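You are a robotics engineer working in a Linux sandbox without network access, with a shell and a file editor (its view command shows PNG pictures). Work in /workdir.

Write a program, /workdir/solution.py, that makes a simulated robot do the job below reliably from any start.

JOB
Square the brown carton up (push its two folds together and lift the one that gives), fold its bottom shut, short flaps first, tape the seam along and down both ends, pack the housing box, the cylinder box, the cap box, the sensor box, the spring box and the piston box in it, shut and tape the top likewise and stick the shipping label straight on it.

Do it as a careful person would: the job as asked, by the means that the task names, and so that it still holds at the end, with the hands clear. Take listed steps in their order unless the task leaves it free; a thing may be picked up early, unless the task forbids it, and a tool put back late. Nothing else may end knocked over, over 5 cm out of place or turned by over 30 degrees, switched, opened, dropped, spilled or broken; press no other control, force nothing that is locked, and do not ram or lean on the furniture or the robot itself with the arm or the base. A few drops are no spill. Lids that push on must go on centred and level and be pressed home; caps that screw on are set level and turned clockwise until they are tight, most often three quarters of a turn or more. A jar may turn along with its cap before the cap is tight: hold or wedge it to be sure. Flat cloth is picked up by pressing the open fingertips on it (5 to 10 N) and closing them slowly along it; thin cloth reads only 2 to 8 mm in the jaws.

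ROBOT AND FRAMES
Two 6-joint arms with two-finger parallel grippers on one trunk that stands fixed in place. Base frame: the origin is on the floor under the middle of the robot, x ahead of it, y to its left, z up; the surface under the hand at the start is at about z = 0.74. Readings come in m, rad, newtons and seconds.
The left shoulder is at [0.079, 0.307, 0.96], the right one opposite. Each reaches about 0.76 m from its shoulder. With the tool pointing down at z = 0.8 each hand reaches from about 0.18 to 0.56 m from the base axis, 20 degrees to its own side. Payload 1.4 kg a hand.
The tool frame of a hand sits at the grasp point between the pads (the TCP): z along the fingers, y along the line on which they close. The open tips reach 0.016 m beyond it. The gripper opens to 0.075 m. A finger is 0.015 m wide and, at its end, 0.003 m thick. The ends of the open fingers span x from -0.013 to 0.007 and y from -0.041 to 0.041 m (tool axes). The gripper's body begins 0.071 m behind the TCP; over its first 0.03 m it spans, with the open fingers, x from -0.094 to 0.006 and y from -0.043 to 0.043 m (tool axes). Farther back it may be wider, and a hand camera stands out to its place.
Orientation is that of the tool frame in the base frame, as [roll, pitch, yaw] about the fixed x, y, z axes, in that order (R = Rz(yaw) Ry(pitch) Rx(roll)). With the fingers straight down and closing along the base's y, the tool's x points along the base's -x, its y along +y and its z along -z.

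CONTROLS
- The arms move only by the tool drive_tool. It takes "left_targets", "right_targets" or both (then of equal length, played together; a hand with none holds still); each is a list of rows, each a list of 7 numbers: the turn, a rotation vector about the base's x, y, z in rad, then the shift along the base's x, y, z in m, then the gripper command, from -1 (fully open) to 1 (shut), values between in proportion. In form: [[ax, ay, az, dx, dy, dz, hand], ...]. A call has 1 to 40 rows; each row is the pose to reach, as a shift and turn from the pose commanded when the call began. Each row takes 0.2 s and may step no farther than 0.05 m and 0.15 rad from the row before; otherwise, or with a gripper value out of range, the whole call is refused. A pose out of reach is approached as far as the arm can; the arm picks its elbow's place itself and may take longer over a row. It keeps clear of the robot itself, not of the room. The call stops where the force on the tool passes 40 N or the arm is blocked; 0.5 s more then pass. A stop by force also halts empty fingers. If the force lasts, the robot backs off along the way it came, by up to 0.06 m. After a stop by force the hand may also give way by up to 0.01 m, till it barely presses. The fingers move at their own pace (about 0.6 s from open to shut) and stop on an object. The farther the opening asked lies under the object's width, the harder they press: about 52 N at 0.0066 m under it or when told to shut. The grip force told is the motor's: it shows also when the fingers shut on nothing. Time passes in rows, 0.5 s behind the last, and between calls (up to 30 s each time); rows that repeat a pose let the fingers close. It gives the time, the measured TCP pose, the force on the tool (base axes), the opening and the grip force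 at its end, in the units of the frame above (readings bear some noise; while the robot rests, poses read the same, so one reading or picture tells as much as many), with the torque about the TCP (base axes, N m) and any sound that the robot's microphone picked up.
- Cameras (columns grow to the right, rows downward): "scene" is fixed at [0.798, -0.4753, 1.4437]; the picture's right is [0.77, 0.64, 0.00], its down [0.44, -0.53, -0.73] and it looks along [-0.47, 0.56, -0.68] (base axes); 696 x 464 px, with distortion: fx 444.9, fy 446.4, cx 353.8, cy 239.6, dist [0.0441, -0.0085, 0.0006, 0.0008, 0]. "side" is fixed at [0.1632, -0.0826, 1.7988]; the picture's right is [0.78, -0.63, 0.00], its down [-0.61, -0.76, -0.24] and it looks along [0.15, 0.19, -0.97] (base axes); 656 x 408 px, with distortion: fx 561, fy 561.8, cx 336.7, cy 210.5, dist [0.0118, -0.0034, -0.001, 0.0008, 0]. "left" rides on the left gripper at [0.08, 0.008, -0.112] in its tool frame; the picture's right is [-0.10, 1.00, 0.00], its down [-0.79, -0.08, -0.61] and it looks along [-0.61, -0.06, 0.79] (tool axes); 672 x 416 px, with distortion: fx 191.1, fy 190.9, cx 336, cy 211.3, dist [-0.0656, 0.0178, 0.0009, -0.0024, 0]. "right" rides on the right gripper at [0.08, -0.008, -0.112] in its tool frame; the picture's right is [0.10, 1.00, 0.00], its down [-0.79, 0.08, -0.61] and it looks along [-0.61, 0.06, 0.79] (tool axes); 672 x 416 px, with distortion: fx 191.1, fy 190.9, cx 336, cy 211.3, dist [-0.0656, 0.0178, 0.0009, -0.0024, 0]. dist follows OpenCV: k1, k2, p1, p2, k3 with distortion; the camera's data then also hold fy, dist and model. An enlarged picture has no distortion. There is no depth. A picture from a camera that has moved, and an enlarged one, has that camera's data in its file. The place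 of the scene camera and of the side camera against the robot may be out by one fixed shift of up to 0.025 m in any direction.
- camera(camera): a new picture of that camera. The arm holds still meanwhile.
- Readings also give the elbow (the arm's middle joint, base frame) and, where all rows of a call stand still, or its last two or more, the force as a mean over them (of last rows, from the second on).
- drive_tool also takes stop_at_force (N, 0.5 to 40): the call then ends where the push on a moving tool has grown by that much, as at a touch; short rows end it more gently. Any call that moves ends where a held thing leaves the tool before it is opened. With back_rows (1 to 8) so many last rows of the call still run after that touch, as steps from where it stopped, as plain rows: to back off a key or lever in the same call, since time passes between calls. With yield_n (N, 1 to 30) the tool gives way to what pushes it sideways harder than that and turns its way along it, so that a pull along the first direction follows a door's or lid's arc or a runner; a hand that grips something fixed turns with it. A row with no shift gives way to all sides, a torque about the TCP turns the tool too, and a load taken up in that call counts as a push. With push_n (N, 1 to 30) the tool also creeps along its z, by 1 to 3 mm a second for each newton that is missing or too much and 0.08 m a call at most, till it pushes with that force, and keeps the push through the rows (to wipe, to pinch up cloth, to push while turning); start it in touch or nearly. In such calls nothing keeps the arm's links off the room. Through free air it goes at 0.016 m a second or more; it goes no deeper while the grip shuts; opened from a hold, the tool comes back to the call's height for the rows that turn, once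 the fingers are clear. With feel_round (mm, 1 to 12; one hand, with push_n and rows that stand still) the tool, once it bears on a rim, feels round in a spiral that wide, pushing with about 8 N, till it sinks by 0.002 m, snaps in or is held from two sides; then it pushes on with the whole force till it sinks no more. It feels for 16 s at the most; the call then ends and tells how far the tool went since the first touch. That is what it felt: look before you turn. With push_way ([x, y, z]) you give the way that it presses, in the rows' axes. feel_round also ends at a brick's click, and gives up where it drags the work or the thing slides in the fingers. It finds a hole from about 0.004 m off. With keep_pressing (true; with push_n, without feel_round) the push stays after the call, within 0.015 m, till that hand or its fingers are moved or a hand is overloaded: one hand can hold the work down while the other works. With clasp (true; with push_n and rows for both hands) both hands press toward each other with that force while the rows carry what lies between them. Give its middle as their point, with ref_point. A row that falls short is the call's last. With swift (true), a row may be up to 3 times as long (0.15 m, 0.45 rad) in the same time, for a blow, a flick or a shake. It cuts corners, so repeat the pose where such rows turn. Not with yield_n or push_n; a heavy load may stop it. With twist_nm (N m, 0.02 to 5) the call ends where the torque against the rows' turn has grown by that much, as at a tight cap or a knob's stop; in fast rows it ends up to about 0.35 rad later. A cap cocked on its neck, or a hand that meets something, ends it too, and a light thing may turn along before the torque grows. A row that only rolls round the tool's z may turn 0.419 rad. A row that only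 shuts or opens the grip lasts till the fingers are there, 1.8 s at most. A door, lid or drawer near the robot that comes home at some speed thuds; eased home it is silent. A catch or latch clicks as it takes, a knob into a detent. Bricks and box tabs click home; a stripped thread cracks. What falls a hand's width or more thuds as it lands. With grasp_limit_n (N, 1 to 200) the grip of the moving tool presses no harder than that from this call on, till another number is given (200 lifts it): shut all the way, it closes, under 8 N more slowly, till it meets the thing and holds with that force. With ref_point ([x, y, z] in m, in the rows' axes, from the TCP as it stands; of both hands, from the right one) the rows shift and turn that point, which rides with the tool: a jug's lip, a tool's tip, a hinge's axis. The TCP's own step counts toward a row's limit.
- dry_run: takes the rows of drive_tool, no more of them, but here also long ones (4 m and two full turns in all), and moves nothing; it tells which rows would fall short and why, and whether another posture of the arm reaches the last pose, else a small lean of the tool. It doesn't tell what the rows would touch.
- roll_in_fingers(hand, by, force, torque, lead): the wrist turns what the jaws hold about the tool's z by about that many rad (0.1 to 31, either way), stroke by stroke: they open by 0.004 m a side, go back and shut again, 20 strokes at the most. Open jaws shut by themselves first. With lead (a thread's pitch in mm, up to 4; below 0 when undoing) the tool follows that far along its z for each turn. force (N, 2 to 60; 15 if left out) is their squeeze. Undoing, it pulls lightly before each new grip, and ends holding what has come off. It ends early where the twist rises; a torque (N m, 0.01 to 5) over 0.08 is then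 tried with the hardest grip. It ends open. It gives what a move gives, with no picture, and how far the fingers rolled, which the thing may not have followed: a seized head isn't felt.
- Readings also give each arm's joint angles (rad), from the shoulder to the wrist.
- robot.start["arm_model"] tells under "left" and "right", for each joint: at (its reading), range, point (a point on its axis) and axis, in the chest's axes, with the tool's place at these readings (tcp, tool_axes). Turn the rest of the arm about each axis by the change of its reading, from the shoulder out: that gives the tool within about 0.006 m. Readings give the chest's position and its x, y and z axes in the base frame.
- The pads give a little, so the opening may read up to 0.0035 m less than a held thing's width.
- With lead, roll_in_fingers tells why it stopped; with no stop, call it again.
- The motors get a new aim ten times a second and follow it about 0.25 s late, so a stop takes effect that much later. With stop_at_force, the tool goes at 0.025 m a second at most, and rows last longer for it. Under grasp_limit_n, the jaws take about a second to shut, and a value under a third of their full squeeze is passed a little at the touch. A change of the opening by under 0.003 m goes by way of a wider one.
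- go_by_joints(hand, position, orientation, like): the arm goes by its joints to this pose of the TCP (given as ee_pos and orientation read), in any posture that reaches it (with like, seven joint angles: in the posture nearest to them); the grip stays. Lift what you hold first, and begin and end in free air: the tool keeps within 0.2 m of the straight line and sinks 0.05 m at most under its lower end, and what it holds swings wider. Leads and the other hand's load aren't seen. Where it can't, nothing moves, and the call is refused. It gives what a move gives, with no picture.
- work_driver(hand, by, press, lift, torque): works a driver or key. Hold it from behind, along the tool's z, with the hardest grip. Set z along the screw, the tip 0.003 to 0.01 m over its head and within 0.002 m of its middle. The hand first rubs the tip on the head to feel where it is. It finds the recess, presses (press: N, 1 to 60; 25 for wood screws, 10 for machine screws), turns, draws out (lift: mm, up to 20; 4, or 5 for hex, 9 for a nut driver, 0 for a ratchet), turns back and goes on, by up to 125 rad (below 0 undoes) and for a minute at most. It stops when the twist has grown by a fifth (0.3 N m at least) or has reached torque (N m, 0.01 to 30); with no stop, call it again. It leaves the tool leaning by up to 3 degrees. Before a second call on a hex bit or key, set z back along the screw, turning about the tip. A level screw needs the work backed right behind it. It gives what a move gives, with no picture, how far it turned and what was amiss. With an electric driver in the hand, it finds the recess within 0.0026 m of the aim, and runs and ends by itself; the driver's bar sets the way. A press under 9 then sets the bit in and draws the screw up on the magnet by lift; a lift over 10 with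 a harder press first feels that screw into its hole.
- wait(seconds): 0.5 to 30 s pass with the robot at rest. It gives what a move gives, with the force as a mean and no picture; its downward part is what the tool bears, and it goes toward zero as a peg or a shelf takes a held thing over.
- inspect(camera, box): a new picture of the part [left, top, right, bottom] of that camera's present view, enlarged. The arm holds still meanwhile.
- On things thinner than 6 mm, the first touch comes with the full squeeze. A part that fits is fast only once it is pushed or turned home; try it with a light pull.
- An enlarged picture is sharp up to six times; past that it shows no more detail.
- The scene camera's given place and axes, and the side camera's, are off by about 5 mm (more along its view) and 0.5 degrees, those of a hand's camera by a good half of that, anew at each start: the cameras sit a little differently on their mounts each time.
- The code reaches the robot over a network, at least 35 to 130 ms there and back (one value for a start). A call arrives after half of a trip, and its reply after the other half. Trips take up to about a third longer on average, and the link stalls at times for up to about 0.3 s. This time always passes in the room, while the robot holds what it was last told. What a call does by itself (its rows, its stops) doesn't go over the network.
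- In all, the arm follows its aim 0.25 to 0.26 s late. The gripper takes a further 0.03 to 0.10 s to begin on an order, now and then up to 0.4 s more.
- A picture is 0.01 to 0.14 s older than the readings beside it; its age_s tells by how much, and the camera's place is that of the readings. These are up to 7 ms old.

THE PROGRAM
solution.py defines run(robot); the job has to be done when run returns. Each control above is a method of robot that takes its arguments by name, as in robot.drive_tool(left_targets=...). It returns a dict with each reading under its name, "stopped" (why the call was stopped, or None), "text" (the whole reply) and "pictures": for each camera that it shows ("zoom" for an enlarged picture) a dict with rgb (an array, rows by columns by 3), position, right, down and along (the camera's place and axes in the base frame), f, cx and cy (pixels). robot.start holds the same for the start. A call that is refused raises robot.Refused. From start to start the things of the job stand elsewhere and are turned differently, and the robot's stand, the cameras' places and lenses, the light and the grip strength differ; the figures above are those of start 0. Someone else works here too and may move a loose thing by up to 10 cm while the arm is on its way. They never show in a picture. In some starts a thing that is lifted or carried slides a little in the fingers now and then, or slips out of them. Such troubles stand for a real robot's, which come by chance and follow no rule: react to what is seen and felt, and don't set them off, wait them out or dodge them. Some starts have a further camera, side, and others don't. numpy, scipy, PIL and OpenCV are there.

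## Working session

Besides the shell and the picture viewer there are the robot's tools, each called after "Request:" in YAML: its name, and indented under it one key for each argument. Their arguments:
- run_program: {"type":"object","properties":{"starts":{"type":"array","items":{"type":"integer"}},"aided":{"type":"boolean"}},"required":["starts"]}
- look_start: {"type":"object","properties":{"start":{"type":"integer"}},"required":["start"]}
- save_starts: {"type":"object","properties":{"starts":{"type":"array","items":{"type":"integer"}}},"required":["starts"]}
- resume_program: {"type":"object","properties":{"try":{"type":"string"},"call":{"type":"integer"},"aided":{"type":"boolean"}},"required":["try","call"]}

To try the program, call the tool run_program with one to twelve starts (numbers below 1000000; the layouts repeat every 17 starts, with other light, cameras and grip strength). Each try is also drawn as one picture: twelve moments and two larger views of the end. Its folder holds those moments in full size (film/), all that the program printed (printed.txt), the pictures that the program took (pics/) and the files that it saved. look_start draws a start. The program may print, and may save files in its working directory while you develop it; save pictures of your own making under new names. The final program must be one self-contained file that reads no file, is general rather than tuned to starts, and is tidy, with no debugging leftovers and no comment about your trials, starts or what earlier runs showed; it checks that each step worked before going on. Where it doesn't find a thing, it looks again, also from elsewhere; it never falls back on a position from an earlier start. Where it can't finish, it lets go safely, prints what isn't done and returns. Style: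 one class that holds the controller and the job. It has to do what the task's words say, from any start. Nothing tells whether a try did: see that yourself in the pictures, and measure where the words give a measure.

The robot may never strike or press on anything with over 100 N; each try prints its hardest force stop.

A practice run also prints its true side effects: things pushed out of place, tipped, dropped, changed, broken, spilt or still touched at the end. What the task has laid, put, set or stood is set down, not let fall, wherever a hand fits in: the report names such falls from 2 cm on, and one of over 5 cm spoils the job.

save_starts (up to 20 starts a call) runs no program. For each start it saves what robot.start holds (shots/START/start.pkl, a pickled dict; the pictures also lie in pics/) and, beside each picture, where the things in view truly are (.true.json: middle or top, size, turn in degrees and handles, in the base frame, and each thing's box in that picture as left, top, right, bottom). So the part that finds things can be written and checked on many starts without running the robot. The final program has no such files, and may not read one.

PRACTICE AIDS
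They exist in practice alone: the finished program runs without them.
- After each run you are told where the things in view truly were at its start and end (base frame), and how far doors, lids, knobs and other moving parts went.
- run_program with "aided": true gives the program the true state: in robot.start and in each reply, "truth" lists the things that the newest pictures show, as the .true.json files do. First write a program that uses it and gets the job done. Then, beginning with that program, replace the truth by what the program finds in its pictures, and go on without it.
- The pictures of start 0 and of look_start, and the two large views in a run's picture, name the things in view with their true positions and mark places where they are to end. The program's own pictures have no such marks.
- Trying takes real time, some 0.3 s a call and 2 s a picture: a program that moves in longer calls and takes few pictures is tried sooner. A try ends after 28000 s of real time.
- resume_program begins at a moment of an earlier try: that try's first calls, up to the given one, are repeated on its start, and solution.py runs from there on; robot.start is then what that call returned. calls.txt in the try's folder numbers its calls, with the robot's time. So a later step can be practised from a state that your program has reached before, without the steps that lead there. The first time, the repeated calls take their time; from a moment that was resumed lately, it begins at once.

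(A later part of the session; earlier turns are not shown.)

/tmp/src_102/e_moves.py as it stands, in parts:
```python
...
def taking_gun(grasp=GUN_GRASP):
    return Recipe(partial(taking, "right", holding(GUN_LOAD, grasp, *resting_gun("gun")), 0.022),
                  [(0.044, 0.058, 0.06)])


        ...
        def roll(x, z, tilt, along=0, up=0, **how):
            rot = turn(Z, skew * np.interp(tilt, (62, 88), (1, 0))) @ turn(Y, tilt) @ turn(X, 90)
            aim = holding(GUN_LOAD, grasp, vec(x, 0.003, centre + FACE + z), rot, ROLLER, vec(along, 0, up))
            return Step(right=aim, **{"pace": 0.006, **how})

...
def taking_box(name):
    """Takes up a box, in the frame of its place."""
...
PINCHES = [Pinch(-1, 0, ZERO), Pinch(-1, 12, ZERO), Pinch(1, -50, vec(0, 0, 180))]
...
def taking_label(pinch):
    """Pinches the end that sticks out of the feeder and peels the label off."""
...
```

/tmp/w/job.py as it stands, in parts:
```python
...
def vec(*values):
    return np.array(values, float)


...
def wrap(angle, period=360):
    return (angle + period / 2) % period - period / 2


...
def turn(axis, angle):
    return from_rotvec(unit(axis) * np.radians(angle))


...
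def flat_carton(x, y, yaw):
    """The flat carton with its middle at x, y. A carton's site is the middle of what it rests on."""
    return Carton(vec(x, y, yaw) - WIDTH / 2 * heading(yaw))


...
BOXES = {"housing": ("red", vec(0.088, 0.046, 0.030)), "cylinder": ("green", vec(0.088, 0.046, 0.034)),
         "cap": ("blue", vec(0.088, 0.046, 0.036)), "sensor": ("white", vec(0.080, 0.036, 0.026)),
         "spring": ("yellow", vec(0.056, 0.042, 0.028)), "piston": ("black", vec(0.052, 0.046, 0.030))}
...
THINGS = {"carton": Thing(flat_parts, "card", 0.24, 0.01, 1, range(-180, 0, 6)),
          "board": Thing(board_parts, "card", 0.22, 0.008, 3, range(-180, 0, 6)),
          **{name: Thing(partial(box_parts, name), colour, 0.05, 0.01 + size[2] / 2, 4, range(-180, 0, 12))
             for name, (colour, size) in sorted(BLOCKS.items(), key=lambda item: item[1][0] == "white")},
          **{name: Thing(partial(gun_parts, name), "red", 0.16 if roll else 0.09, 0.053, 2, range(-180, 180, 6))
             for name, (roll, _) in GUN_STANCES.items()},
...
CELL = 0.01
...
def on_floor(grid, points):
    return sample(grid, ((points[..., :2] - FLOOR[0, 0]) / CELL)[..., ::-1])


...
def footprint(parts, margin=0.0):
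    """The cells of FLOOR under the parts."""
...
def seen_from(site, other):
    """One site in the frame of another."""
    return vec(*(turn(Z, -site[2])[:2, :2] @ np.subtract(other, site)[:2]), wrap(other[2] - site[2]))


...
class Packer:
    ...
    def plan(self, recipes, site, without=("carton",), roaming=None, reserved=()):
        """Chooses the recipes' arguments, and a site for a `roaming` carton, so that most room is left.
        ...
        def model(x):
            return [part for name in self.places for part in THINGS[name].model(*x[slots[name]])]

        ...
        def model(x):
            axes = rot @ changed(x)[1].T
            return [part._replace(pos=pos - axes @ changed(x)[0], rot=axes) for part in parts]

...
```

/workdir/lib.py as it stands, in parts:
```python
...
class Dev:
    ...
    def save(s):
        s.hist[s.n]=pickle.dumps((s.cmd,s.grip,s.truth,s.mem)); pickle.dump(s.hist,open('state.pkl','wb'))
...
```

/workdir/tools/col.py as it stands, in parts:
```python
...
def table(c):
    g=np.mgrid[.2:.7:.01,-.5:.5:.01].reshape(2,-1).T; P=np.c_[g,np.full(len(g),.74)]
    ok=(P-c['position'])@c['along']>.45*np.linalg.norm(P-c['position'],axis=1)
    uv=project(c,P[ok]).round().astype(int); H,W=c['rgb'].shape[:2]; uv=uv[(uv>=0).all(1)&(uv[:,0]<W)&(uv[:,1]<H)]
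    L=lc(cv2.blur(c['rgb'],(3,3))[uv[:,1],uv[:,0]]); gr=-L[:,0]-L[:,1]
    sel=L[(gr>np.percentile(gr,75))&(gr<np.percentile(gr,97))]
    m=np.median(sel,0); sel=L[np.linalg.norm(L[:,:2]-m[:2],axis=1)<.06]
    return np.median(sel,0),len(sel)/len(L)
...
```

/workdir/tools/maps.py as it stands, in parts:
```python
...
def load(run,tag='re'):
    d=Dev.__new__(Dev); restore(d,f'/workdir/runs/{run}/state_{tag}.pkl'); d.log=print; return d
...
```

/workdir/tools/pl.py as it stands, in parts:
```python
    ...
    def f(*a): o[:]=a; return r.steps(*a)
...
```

View /workdir/v/a.png

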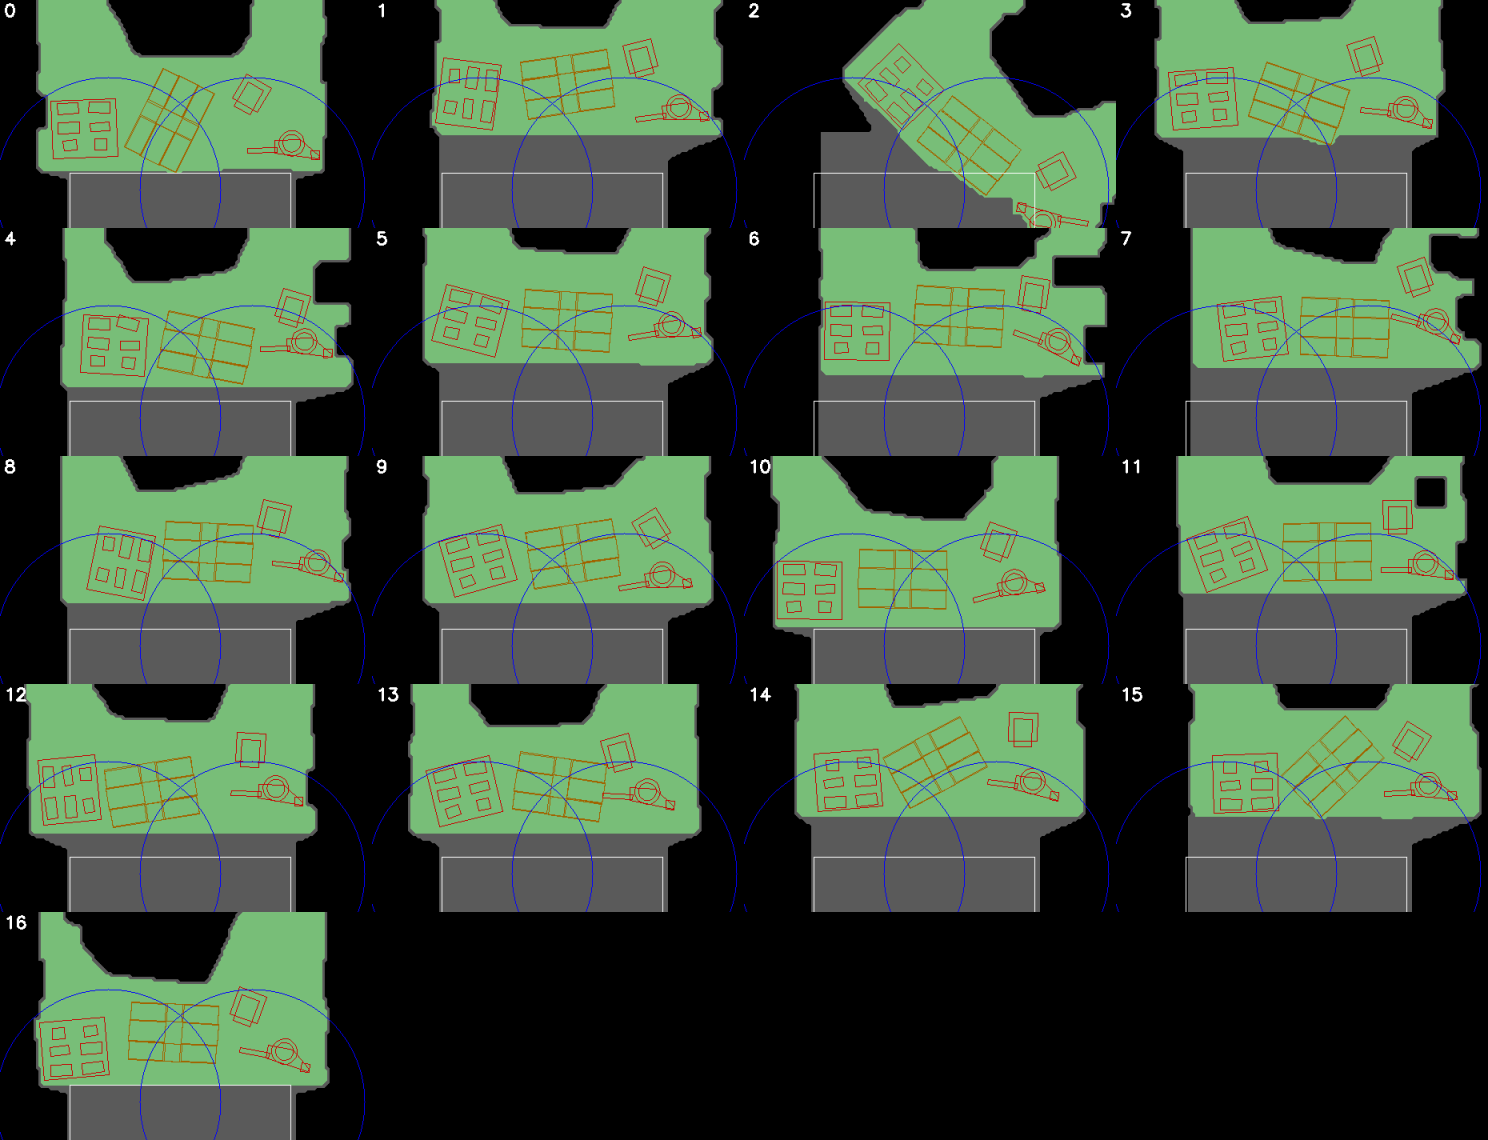

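```bash
cd /workdir; cat > tools/synth.py <<'E'
"""synthetic layouts: the room of one layout, shifted a little, with things placed as in others"""
import sys; sys.path.insert(0,'/workdir/tools')
from pl import *
BEST={0:'101_start136',1:'101_start137',3:'100_start122',5:'101_start124',10:'101_start129',12:'100_start148',13:'100_start149',14:'101_start150',16:'100_start135',9:'100_start145',4:'101_start157',7:'097_start143',6:'101_start125',15:'100_start134',8:'097_start127',11:'097_start130'}
def corner(d):
    xs=np.arange(0,.5,.002); ys=np.arange(0,.9,.002)
    x=np.median([xs[(on_floor(d.table,np.c_[xs,0*xs+y])>0).argmax()] for y in np.linspace(-.3,.3,9)])
    return vec(x,np.median([ys[len(ys)-1-(on_floor(d.table,np.c_[0*ys+x+e,ys])>0)[::-1].argmax()] for e in np.linspace(.05,.3,9)]),0)
D={L:load(r,'survey') for L,r in BEST.items()}; C={L:corner(d) for L,d in D.items()}
def rel(L,n):
    p=D[L].places[n]-C[L]
    if n=='board': p[2]+=180*(abs(wrap(p[2]-D[L].truth['housing box']['yaw']))>90)
    return p
REL={n:np.array([rel(L,n) for L in D]) for n in('carton','board','gun','label')}
ONB={n:seen_from(rel(0,'board')+C[0],D[0].places[n]) for n in BOXES}
def synth(seed,d=None):
    g=np.random.default_rng(seed); L=list(D)[seed%16]; d=d or load(BEST[L],'survey')
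    lo,hi=np.min(list(C.values()),0),np.max(list(C.values()),0); sh=np.round((np.clip(C[L]+g.uniform(-.04,.04,3),lo,hi)-C[L])/CELL).astype(int)
    d.room,d.table=(np.roll(m,sh[:2],(0,1)) for m in(D[L].room,D[L].table)); O=C[L]+sh*CELL
    while True:
        P={}
        for n,R in REL.items():
            p=np.array([g.choice(R[:,k]) for k in range(3)])+g.uniform(-1,1,3)*(.008,.008,4)
            if n=='board': p[2]=-90+g.uniform(-20,20)+90*g.choice([0,0,0,1,2,3])
            if n=='carton': p[2]=-90+(p[2]+90)*g.choice([1,-1])
            P[n]=O+p
        F=[footprint(THINGS[n].model(*P[n])) for n in P]
        if sum(f.astype(int) for f in F).max()<2 and d.table[F[1]].min()>-.005 and d.table[F[0]].min()>-.02: break
    for n in BOXES: P[n]=P['board']+turn(Z,P['board'][2])@ONB[n]
    for n in ['board',*BOXES]: P[n][2]=wrap(P[n][2]+90,180)-90
    d.places=P; d.carton=flat_carton(*P['carton']); d.gun_place=P['gun']; d.L=L; d.O=O; return d
def takes(seed):
    d=synth(seed); d.log=lambda *a:0; o=[]
    for n in BOXES:
        o.append(min((d.plan([taking_box(n)],d.places[n]+by*Z,['carton',n,'board']) for by in (0,180)),key=lambda p:np.linalg.norm(p.costs)).margin); d.places.pop(n)
    o.append(d.plan([taking_gun()],d.places['gun'],['carton','gun','board']).margin)
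    o.append(max(d.plan([taking_label(p)],d.places['label'],['carton','label','board']).margin for p in PINCHES))
    return np.r_[np.array(o)*1e3,d.O[:2]*100,np.concatenate([d.places[n]*(100,100,1) for n in('board','gun','label')])]
if __name__=='__main__':
    print({L:f3(c[:2]*100,0) for L,c in C.items()})
    for n,R in REL.items(): print(n,f3(R.min(0)*(100,100,1),0),f3(R.max(0)*(100,100,1),0))
    M=np.array(Pool(2).map(takes,range(int(sys.argv[1])))); np.save('/tmp/takes.npy',M)
    for k,n in enumerate([*BOXES,'gun','label']): print(n,[int((M[:,k]<t).sum()) for t in(0,-5,-10,-20,-30)])
    print('any',[int((M[:,:8].min(1)<t).sum()) for t in(0,-5,-10,-20,-30)])
    for i,m in enumerate(M):
        if m[:8].min()<-12: k=m[:8].argmin(); j=10+3*max(k-5,0); print(i,[*BOXES,'gun','label'][k],round(m[k]),f3(m[8:10],0),f3(m[j:j+3],0))
E
cd /tmp/w; time python3 /workdir/tools/synth.py 160; cd /workdir; sed -n '/^PACKING_SITE/,$p' src/e_moves.py
```

```text
{0: '[14 58]', 1: '[29 48]', 3: '[28 58]', 5: '[29 53]', 10: '[14 62]', 12: '[23 62]', 13: '[23 58]', 14: '[30 53]', 16: '[13 59]', 9: '[24 53]', 4: '[19 48]', 7: '[27 43]', 6: '[24 43]', 15: '[30 44]', 8: '[24 49]', 11: '[28 48]'}
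carton [14 -64 -109] [25 -50 -26]
board [14 -25 -105] [18 -13 173]
gun [10 -103 -109] [20 -94 -74]
label [30 -96 -32] [36 -86 31]
housing [8, 7, 5, 2, 2]
cylinder [5, 5, 5, 3, 2]
cap [1, 1, 0, 0, 0]
sensor [0, 0, 0, 0, 0]
spring [1, 1, 1, 0, 0]
piston [0, 0, 0, 0, 0]
gun [38, 29, 23, 15, 8]
label [8, 3, 1, 0, 0]
any [51, 41, 33, 20, 12]
0 cylinder -22 [15 56] [33 40 -19]
8 gun -27 [13 62] [23 -36 -106]
21 housing -19 [25 62] [41 46 -10]
28 gun -56 [27 46] [41 -54 -94]
32 gun -29 [13 59] [24 -40 -80]
33 gun -18 [29 49] [40 -53 -90]
36 gun -12 [13 61] [27 -38 -76]
44 gun -20 [21 43] [32 -54 -93]
48 spring -13 [13 59] [30 36 -7]
60 gun -17 [23 43] [40 -53 -83]
72 cylinder -34 [16 55] [32 41 -2]
75 gun -28 [25 43] [45 -55 -90]
76 gun -47 [26 47] [39 -51 -76]
79 gun -21 [30 45] [47 -57 -96]
80 cylinder -15 [16 54] [34 38 -174]
84 cylinder -16 [16 62] [32 48 -8]
107 gun -26 [28 43] [45 -56 -86]
108 gun -31 [27 44] [37 -55 -96]
116 housing -43 [13 62] [29 37 -165]
122 gun -19 [22 45] [38 -58 -95]
124 gun -53 [26 45] [38 -56 -99]
129 gun -25 [28 46] [40 -57 -96]
132 gun -19 [13 62] [23 -33 -89]
136 cylinder -48 [13 56] [28 38 -14]
139 gun -32 [26 44] [43 -59 -98]
140 gun -51 [25 44] [42 -55 -96]
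152 housing -42 [13 57] [29 41 -165]
154 gun -45 [20 49] [38 -52 -86]
156 gun -44 [21 43] [31 -57 -95]
PACKING_SITE = vec(0.41, 0.0, -40)


def box_load(name):
    length, width, height = BOXES[name][1]
    return Load(name, np.array([(x * (length / 2 - 0.012), y * (width / 2 - 0.012), 0.014, 0.014)
                                for x in (-1, 0, 1) for y in (-1, 1)]), 0.8, height / 2 * Z, BOX_SQUEEZE)


def box_grasp(name, lean=0, pitch=0):
    slot = SLOTS[name]
    return touching(vec(slot.grasp, 0, BOXES[name][1][2] - 0.014), leaning(slot.along + pitch, lean, -X))[:2]


def taking_box(name):
    """Takes up a box, in the frame of its place."""
    def steps(*leans):
        held, width = holding(box_load(name), box_grasp(name, *leans), BOARD_TOP * Z, np.eye(3)), BOXES[name][1][1]
        return taking("left", held, width, width + 0.02)

    return Recipe(steps, [(-25, 0, 25), (-10, 0, 10)])


def laying(stance):
    """Leans a box that stands on its end or edge over till it tips, and lets go."""
    wide, thick, tall = FALLEN[stance][1]
    balls = [(x * (wide / 2 - 0.012), 0, z, 0.014) for x in (-1, 0, 1) for z in (0.016, tall - 0.014)]
    load = Load("", np.array(balls), 0, ZERO, BOX_SQUEEZE)

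    def steps(along, away):
        def at(angle):
            grasp = touching((tall - 0.018) * Z, leaning(along, away, -X))[:2]
            return holding(load, grasp, vec(0, -thick / 2, BOARD_TOP), turn(X, angle), -thick / 2 * Y)

        free = at(56)._replace(opening=thick + 0.012, load=NO_LOAD)
        return [*taking("left", at(0), thick, thick + 0.024)[:3], *(Step(at(angle), pace=0.008) for angle in (28, 56)),
                Step(free, hold=3), Step(shifted(free, -0.04 * free.rot[:, 2]), pace=0.005),
                Step(shifted(free, 0.06 * Z - 0.04 * free.rot[:, 2]))]

    return Recipe(steps, [(-30, 0, 30), (-45, -22, 0)])


def stowing(name, slid=ZERO):
    """Lowers a box between the upright flaps and sets it down in its slot; the fingers may have `slid` on it."""
    slot, width = SLOTS[name], BOXES[name][1][1]
    grasp, opening = (box_grasp(name)[0] + slid, box_grasp(name)[1]), width + 0.006

    def steps(tilt):
        def at(x, y, z, along=0, force=0):
            rot, point = turn(X, 8 * y / 0.03) @ turn(Y, -along), vec(x, y, z)
            return holding(box_load(name), grasp, point, rot, slot.grasp * X, -force * Z)

        x, foot, back = slot.x + slot.grasp, CARTON_FLOOR + slot.above + 0.003, 0.014 * (slot.x < 0)
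        way = [at(x, 0, TABLE + FACE + RIM + 0.018 + (0.044 + slot.grasp) * sin(tilt), tilt),
               at(x, 0.3 * slot.y, CARTON_FLOOR + 0.09, 0.3 * tilt), at(x - back, slot.y, CARTON_FLOOR + 0.05),
               at(x - back, slot.y, foot + 0.022), at(x, slot.y, foot + 0.018)]
        down = at(x, slot.y, foot, force=1.5)
        return [*(Step(aim, pace=0.012) for aim in way), Step(down, pace=0.006, hold=1, grips=width, short=0.018),
                Step(shifted(down, 0.001 * Z, opening=opening, load=NO_LOAD), hold=3),
                *(Step(aim._replace(opening=opening, load=NO_LOAD), pace=0.015) for aim in way[::-1])]

    return Recipe(steps, [(0, 15, 35)])


LABEL_SPOT = vec(0, -0.036, 0)
CARTON_TOP = TABLE + 2 * FACE

# Ways to hold the label: the side on which the hand's camera is, the hand's skew in the plane of its pads,
# and by how much the label is turned against the carton.
Pinch = namedtuple("Pinch", "side skew turned")
PINCHES = [Pinch(-1, 0, ZERO), Pinch(-1, 12, ZERO), Pinch(1, -50, vec(0, 0, 180))]


def label_load(pinch):
    balls = np.array([(x, 0, z, 0.02) for x in (-0.025, 0.025) for z in (0.05, 0.1)])
    return Load("label", placed(balls, ZERO, turn(Y, -pinch.side * pinch.skew)), 0, ZERO)


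def on_label(middle, pinch, back=0.0, up=0.0, opening=0, load=NO_LOAD):
    """The right hand at the free end of a label that lies with its middle at this point."""
    rot = turn(Y, 35) @ turn(Z, pinch.skew) @ frame(X, x=pinch.side * Y)
    return touching(middle + vec(-0.043 - back, 0, up), rot, opening, load=load)


def taking_label(pinch):
    """Pinches the end that sticks out of the feeder and peels the label off."""
    at = partial(on_label, (TABLE + FEEDER_HEIGHT) * Z, pinch)
    return Recipe(lambda: [
        Step(right=at(0.05, 0.06, 0.035)), Step(right=at(0.025, 0.01, 0.035), pace=0.015),
        Step(right=at(0, -0.001, 0.035), pace=0.005, exact=True), Step(right=at(0, 0.002), hold=4),
        Step(right=at(0.01, 0.02), pace=0.005), Step(right=at(0.04, 0.11, load=label_load(pinch)), pace=0.01)], [])


def labelling(pinch):
    """Lays the label on a long flap, its hanging end first, and draws the fingers out from under it."""
    at = partial(on_label, LABEL_SPOT + CARTON_TOP * Z, pinch)
    return Recipe(lambda: at_site(pinch.turned, [
        Step(right=at(-0.03, 0.11, load=label_load(pinch))), Step(right=at(-0.03, 0.085), pace=0.01, exact=True),
        *(Step(right=at(0.1 * cos(angle) - 0.1, 0.1 * sin(angle)), pace=0.005) for angle in (45, 30, 18, 6)),
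        Step(right=at(0, 0.008, 0.012), hold=3), Step(right=at(0.028, 0.007, 0.012), pace=0.003),
        Step(right=at(0.04, 0.06, 0.012))]), [])


def dabbing():
    """The fingertips press the label down spot by spot, in the frame of its place."""
    def steps(along):
        def at(x, opening, up, force=0):
            return touching(vec(x, 0, CARTON_TOP + up), leaning(along, 0, -X), opening, -force * Z)

        return [Step(right=at(-0.045, 0.054, 0.06)), *(
            step for opening, way in ((0.054, 1), (0.018, -1)) for x in np.linspace(-0.046, 0.046, 6)[::way]
            for step in (Step(right=at(x, opening, 0.008)), Step(right=at(x, opening, 0, 8), pace=0.008, hold=2),
                         Step(right=at(x, opening, 0.008), pace=0.012, hold=1))), Step(right=at(-0.045, 0.018, 0.06))]

    return Recipe(steps, [(-25, 0, 25)])


real	0m52.530s
user	1m41.763s
sys	0m0.246s
```

```bash
cd /workdir; ls; cmp solution.py /tmp/solution_103.py && echo same; cat src/*.py | cmp - solution.py && echo src_same; wc -l src/*.py; cat tools/synth.py; cat tools/pl.py
```

```text
__pycache__
dev.py
job.py
lib.py
pics
runs
shots
solution.py
src
start0
tools
v
same
src_same
   101 src/a_geom.py
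   106 src/b_arm.py
   466 src/c_vision.py
   124 src/d_aims.py
   540 src/e_moves.py
   377 src/f_core.py
   125 src/g_survey.py
   413 src/h_carton.py
    71 src/i_job.py
  2323 total
"""synthetic layouts: the room of one layout, shifted a little, with things placed as in others"""
import sys; sys.path.insert(0,'/workdir/tools')
from pl import *
BEST={0:'101_start136',1:'101_start137',3:'100_start122',5:'101_start124',10:'101_start129',12:'100_start148',13:'100_start149',14:'101_start150',16:'100_start135',9:'100_start145',4:'101_start157',7:'097_start143',6:'101_start125',15:'100_start134',8:'097_start127',11:'097_start130'}
def corner(d):
    xs=np.arange(0,.5,.002); ys=np.arange(0,.9,.002)
    x=np.median([xs[(on_floor(d.table,np.c_[xs,0*xs+y])>0).argmax()] for y in np.linspace(-.3,.3,9)])
    return vec(x,np.median([ys[len(ys)-1-(on_floor(d.table,np.c_[0*ys+x+e,ys])>0)[::-1].argmax()] for e in np.linspace(.05,.3,9)]),0)
D={L:load(r,'survey') for L,r in BEST.items()}; C={L:corner(d) for L,d in D.items()}
def rel(L,n):
    p=D[L].places[n]-C[L]
    if n=='board': p[2]+=180*(abs(wrap(p[2]-D[L].truth['housing box']['yaw']))>90)
    return p
REL={n:np.array([rel(L,n) for L in D]) for n in('carton','board','gun','label')}
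ONB={n:seen_from(rel(0,'board')+C[0],D[0].places[n]) for n in BOXES}
def synth(seed,d=None):
    g=np.random.default_rng(seed); L=list(D)[seed%16]; d=d or load(BEST[L],'survey')
    lo,hi=np.min(list(C.values()),0),np.max(list(C.values()),0); sh=np.round((np.clip(C[L]+g.uniform(-.04,.04,3),lo,hi)-C[L])/CELL).astype(int)
    d.room,d.table=(np.roll(m,sh[:2],(0,1)) for m in(D[L].room,D[L].table)); O=C[L]+sh*CELL
    while True:
        P={}
        for n,R in REL.items():
            p=np.array([g.choice(R[:,k]) for k in range(3)])+g.uniform(-1,1,3)*(.008,.008,4)
            if n=='board': p[2]=-90+g.uniform(-20,20)+90*g.choice([0,0,0,1,2,3])
            if n=='carton': p[2]=-90+(p[2]+90)*g.choice([1,-1])
            P[n]=O+p
        F=[footprint(THINGS[n].model(*P[n])) for n in P]
        if sum(f.astype(int) for f in F).max()<2 and d.table[F[1]].min()>-.005 and d.table[F[0]].min()>-.02: break
    for n in BOXES: P[n]=P['board']+turn(Z,P['board'][2])@ONB[n]
    for n in ['board',*BOXES]: P[n][2]=wrap(P[n][2]+90,180)-90
    d.places=P; d.carton=flat_carton(*P['carton']); d.gun_place=P['gun']; d.L=L; d.O=O; return d
def takes(seed):
    d=synth(seed); d.log=lambda *a:0; o=[]
    for n in BOXES:
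        o.append(min((d.plan([taking_box(n)],d.places[n]+by*Z,['carton',n,'board']) for by in (0,180)),key=lambda p:np.linalg.norm(p.costs)).margin); d.places.pop(n)
    o.append(d.plan([taking_gun()],d.places['gun'],['carton','gun','board']).margin)
    o.append(max(d.plan([taking_label(p)],d.places['label'],['carton','label','board']).margin for p in PINCHES))
    return np.r_[np.array(o)*1e3,d.O[:2]*100,np.concatenate([d.places[n]*(100,100,1) for n in('board','gun','label')])]
if __name__=='__main__':
    print({L:f3(c[:2]*100,0) for L,c in C.items()})
    for n,R in REL.items(): print(n,f3(R.min(0)*(100,100,1),0),f3(R.max(0)*(100,100,1),0))
    M=np.array(Pool(2).map(takes,range(int(sys.argv[1])))); np.save('/tmp/takes.npy',M)
    for k,n in enumerate([*BOXES,'gun','label']): print(n,[int((M[:,k]<t).sum()) for t in(0,-5,-10,-20,-30)])
    print('any',[int((M[:,:8].min(1)<t).sum()) for t in(0,-5,-10,-20,-30)])
    for i,m in enumerate(M):
        if m[:8].min()<-12: k=m[:8].argmin(); j=10+3*max(k-5,0); print(i,[*BOXES,'gun','label'][k],round(m[k]),f3(m[8:10],0),f3(m[j:j+3],0))
import sys; sys.path.insert(0,'/workdir/tools')
from maps import *
from multiprocessing import Pool
def get(s):
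    d=load(RUNS[s]); d.carton=flat_carton(*d.places['carton']); return d
def spy(r,o):
    def f(*a): o[:]=a; return r.steps(*a)
    return Recipe(f,r.choices)
def P(d,rs,site,**k):
    os_=[[] for r in rs]; t=time.time(); m,s,pl,co=d.plan([spy(r,o) for r,o in zip(rs,os_)],site,**k); parts=planes(d.obstacles(k.get('without',('carton',)))); w=[]
    for i,st in enumerate(pl):
        lab=[f'{i}.{j}{h[0]}{x}' for j,q in enumerate(st) for h in aims_of(q) for x in 'jc']; w+=zip(d.margins(at_site(s,st),parts),lab)
    if k.get('roaming'): w+=zip(d.footing(rim_balls(k['roaming']),parts,s),('things','room','edge'))
    return s,f"{m*1e3:.0f} c{np.linalg.norm(co):.1f} {min(w)[1]} ({s[0]:.2f},{s[1]:.2f},{s[2]:.0f}) "+'|'.join(' '.join(f'{x*(1e3 if c[2]<1 and c[0]>-1 else 1):.0f}' for x,c in zip(o,r.choices)) for o,r in zip(os_,rs))+f' {time.time()-t:.0f}s'
def allof(f):
    S=[int(a) for a in sys.argv[1:]] or [s for s in sorted(RUNS) if s!=2]
    for s,o in zip(S,Pool(2).imap(f,S)): print(s,o,flush=True)
def detail(d,r,site,lim=.006,without=('carton',)):
    st=at_site(site,d.plan([r],site,without).steps[0]); sol=planes(d.obstacles(without)); B={}
    for i,s in enumerate(st):
        B.update({h:d.body(h,a) for h,a in aims_of(s).items()})
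        for h,a in aims_of(s).items():
            b=B[h]; o=B.get(OTHER[h]); real=np.vstack([b.hand,b.links]); n=len(b.told_hand)-2
            if min(b.room*.1,d.clearance(b,o,sol))>lim: continue
            G={'j':b.room*.1,'sol':gap(real,sol),'room':(on_floor(d.room,real)-1.55*real[:,3]).min()}
            for nm,S in(('beam',STAND),('pole',planes([POLE]))):
                for k,X_ in dict(f=b.hand[:n-7],w=b.hand[n-7:n-4],c=b.hand[n-4:n],load=b.hand[n:-2],m=b.hand[-2:],tf=b.told_hand[:-9],tw=b.told_hand[-9:-6],tc=b.told_hand[-6:-2],l=b.links[-3:]).items():
                    if len(X_): G[nm+'-'+k]=gap(X_,S)-(.028 if k in('tf','tw','tc','l','m') else .012)
            if o: G.update(real=apart(real,np.vstack([o.hand,o.links]))-.01,told=apart(*(np.vstack([q.told_hand,q.hand[-2:]]) for q in(b,o)))-.013,ll=apart(b.links,o.links)-.05,lt=apart(b.links,o.told_hand)-.05,tl=apart(b.told_hand,o.links)-.05)
            print(i,h[0],' '.join(f'{k}:{v*1e3:.0f}' for k,v in G.items() if v<lim))
```

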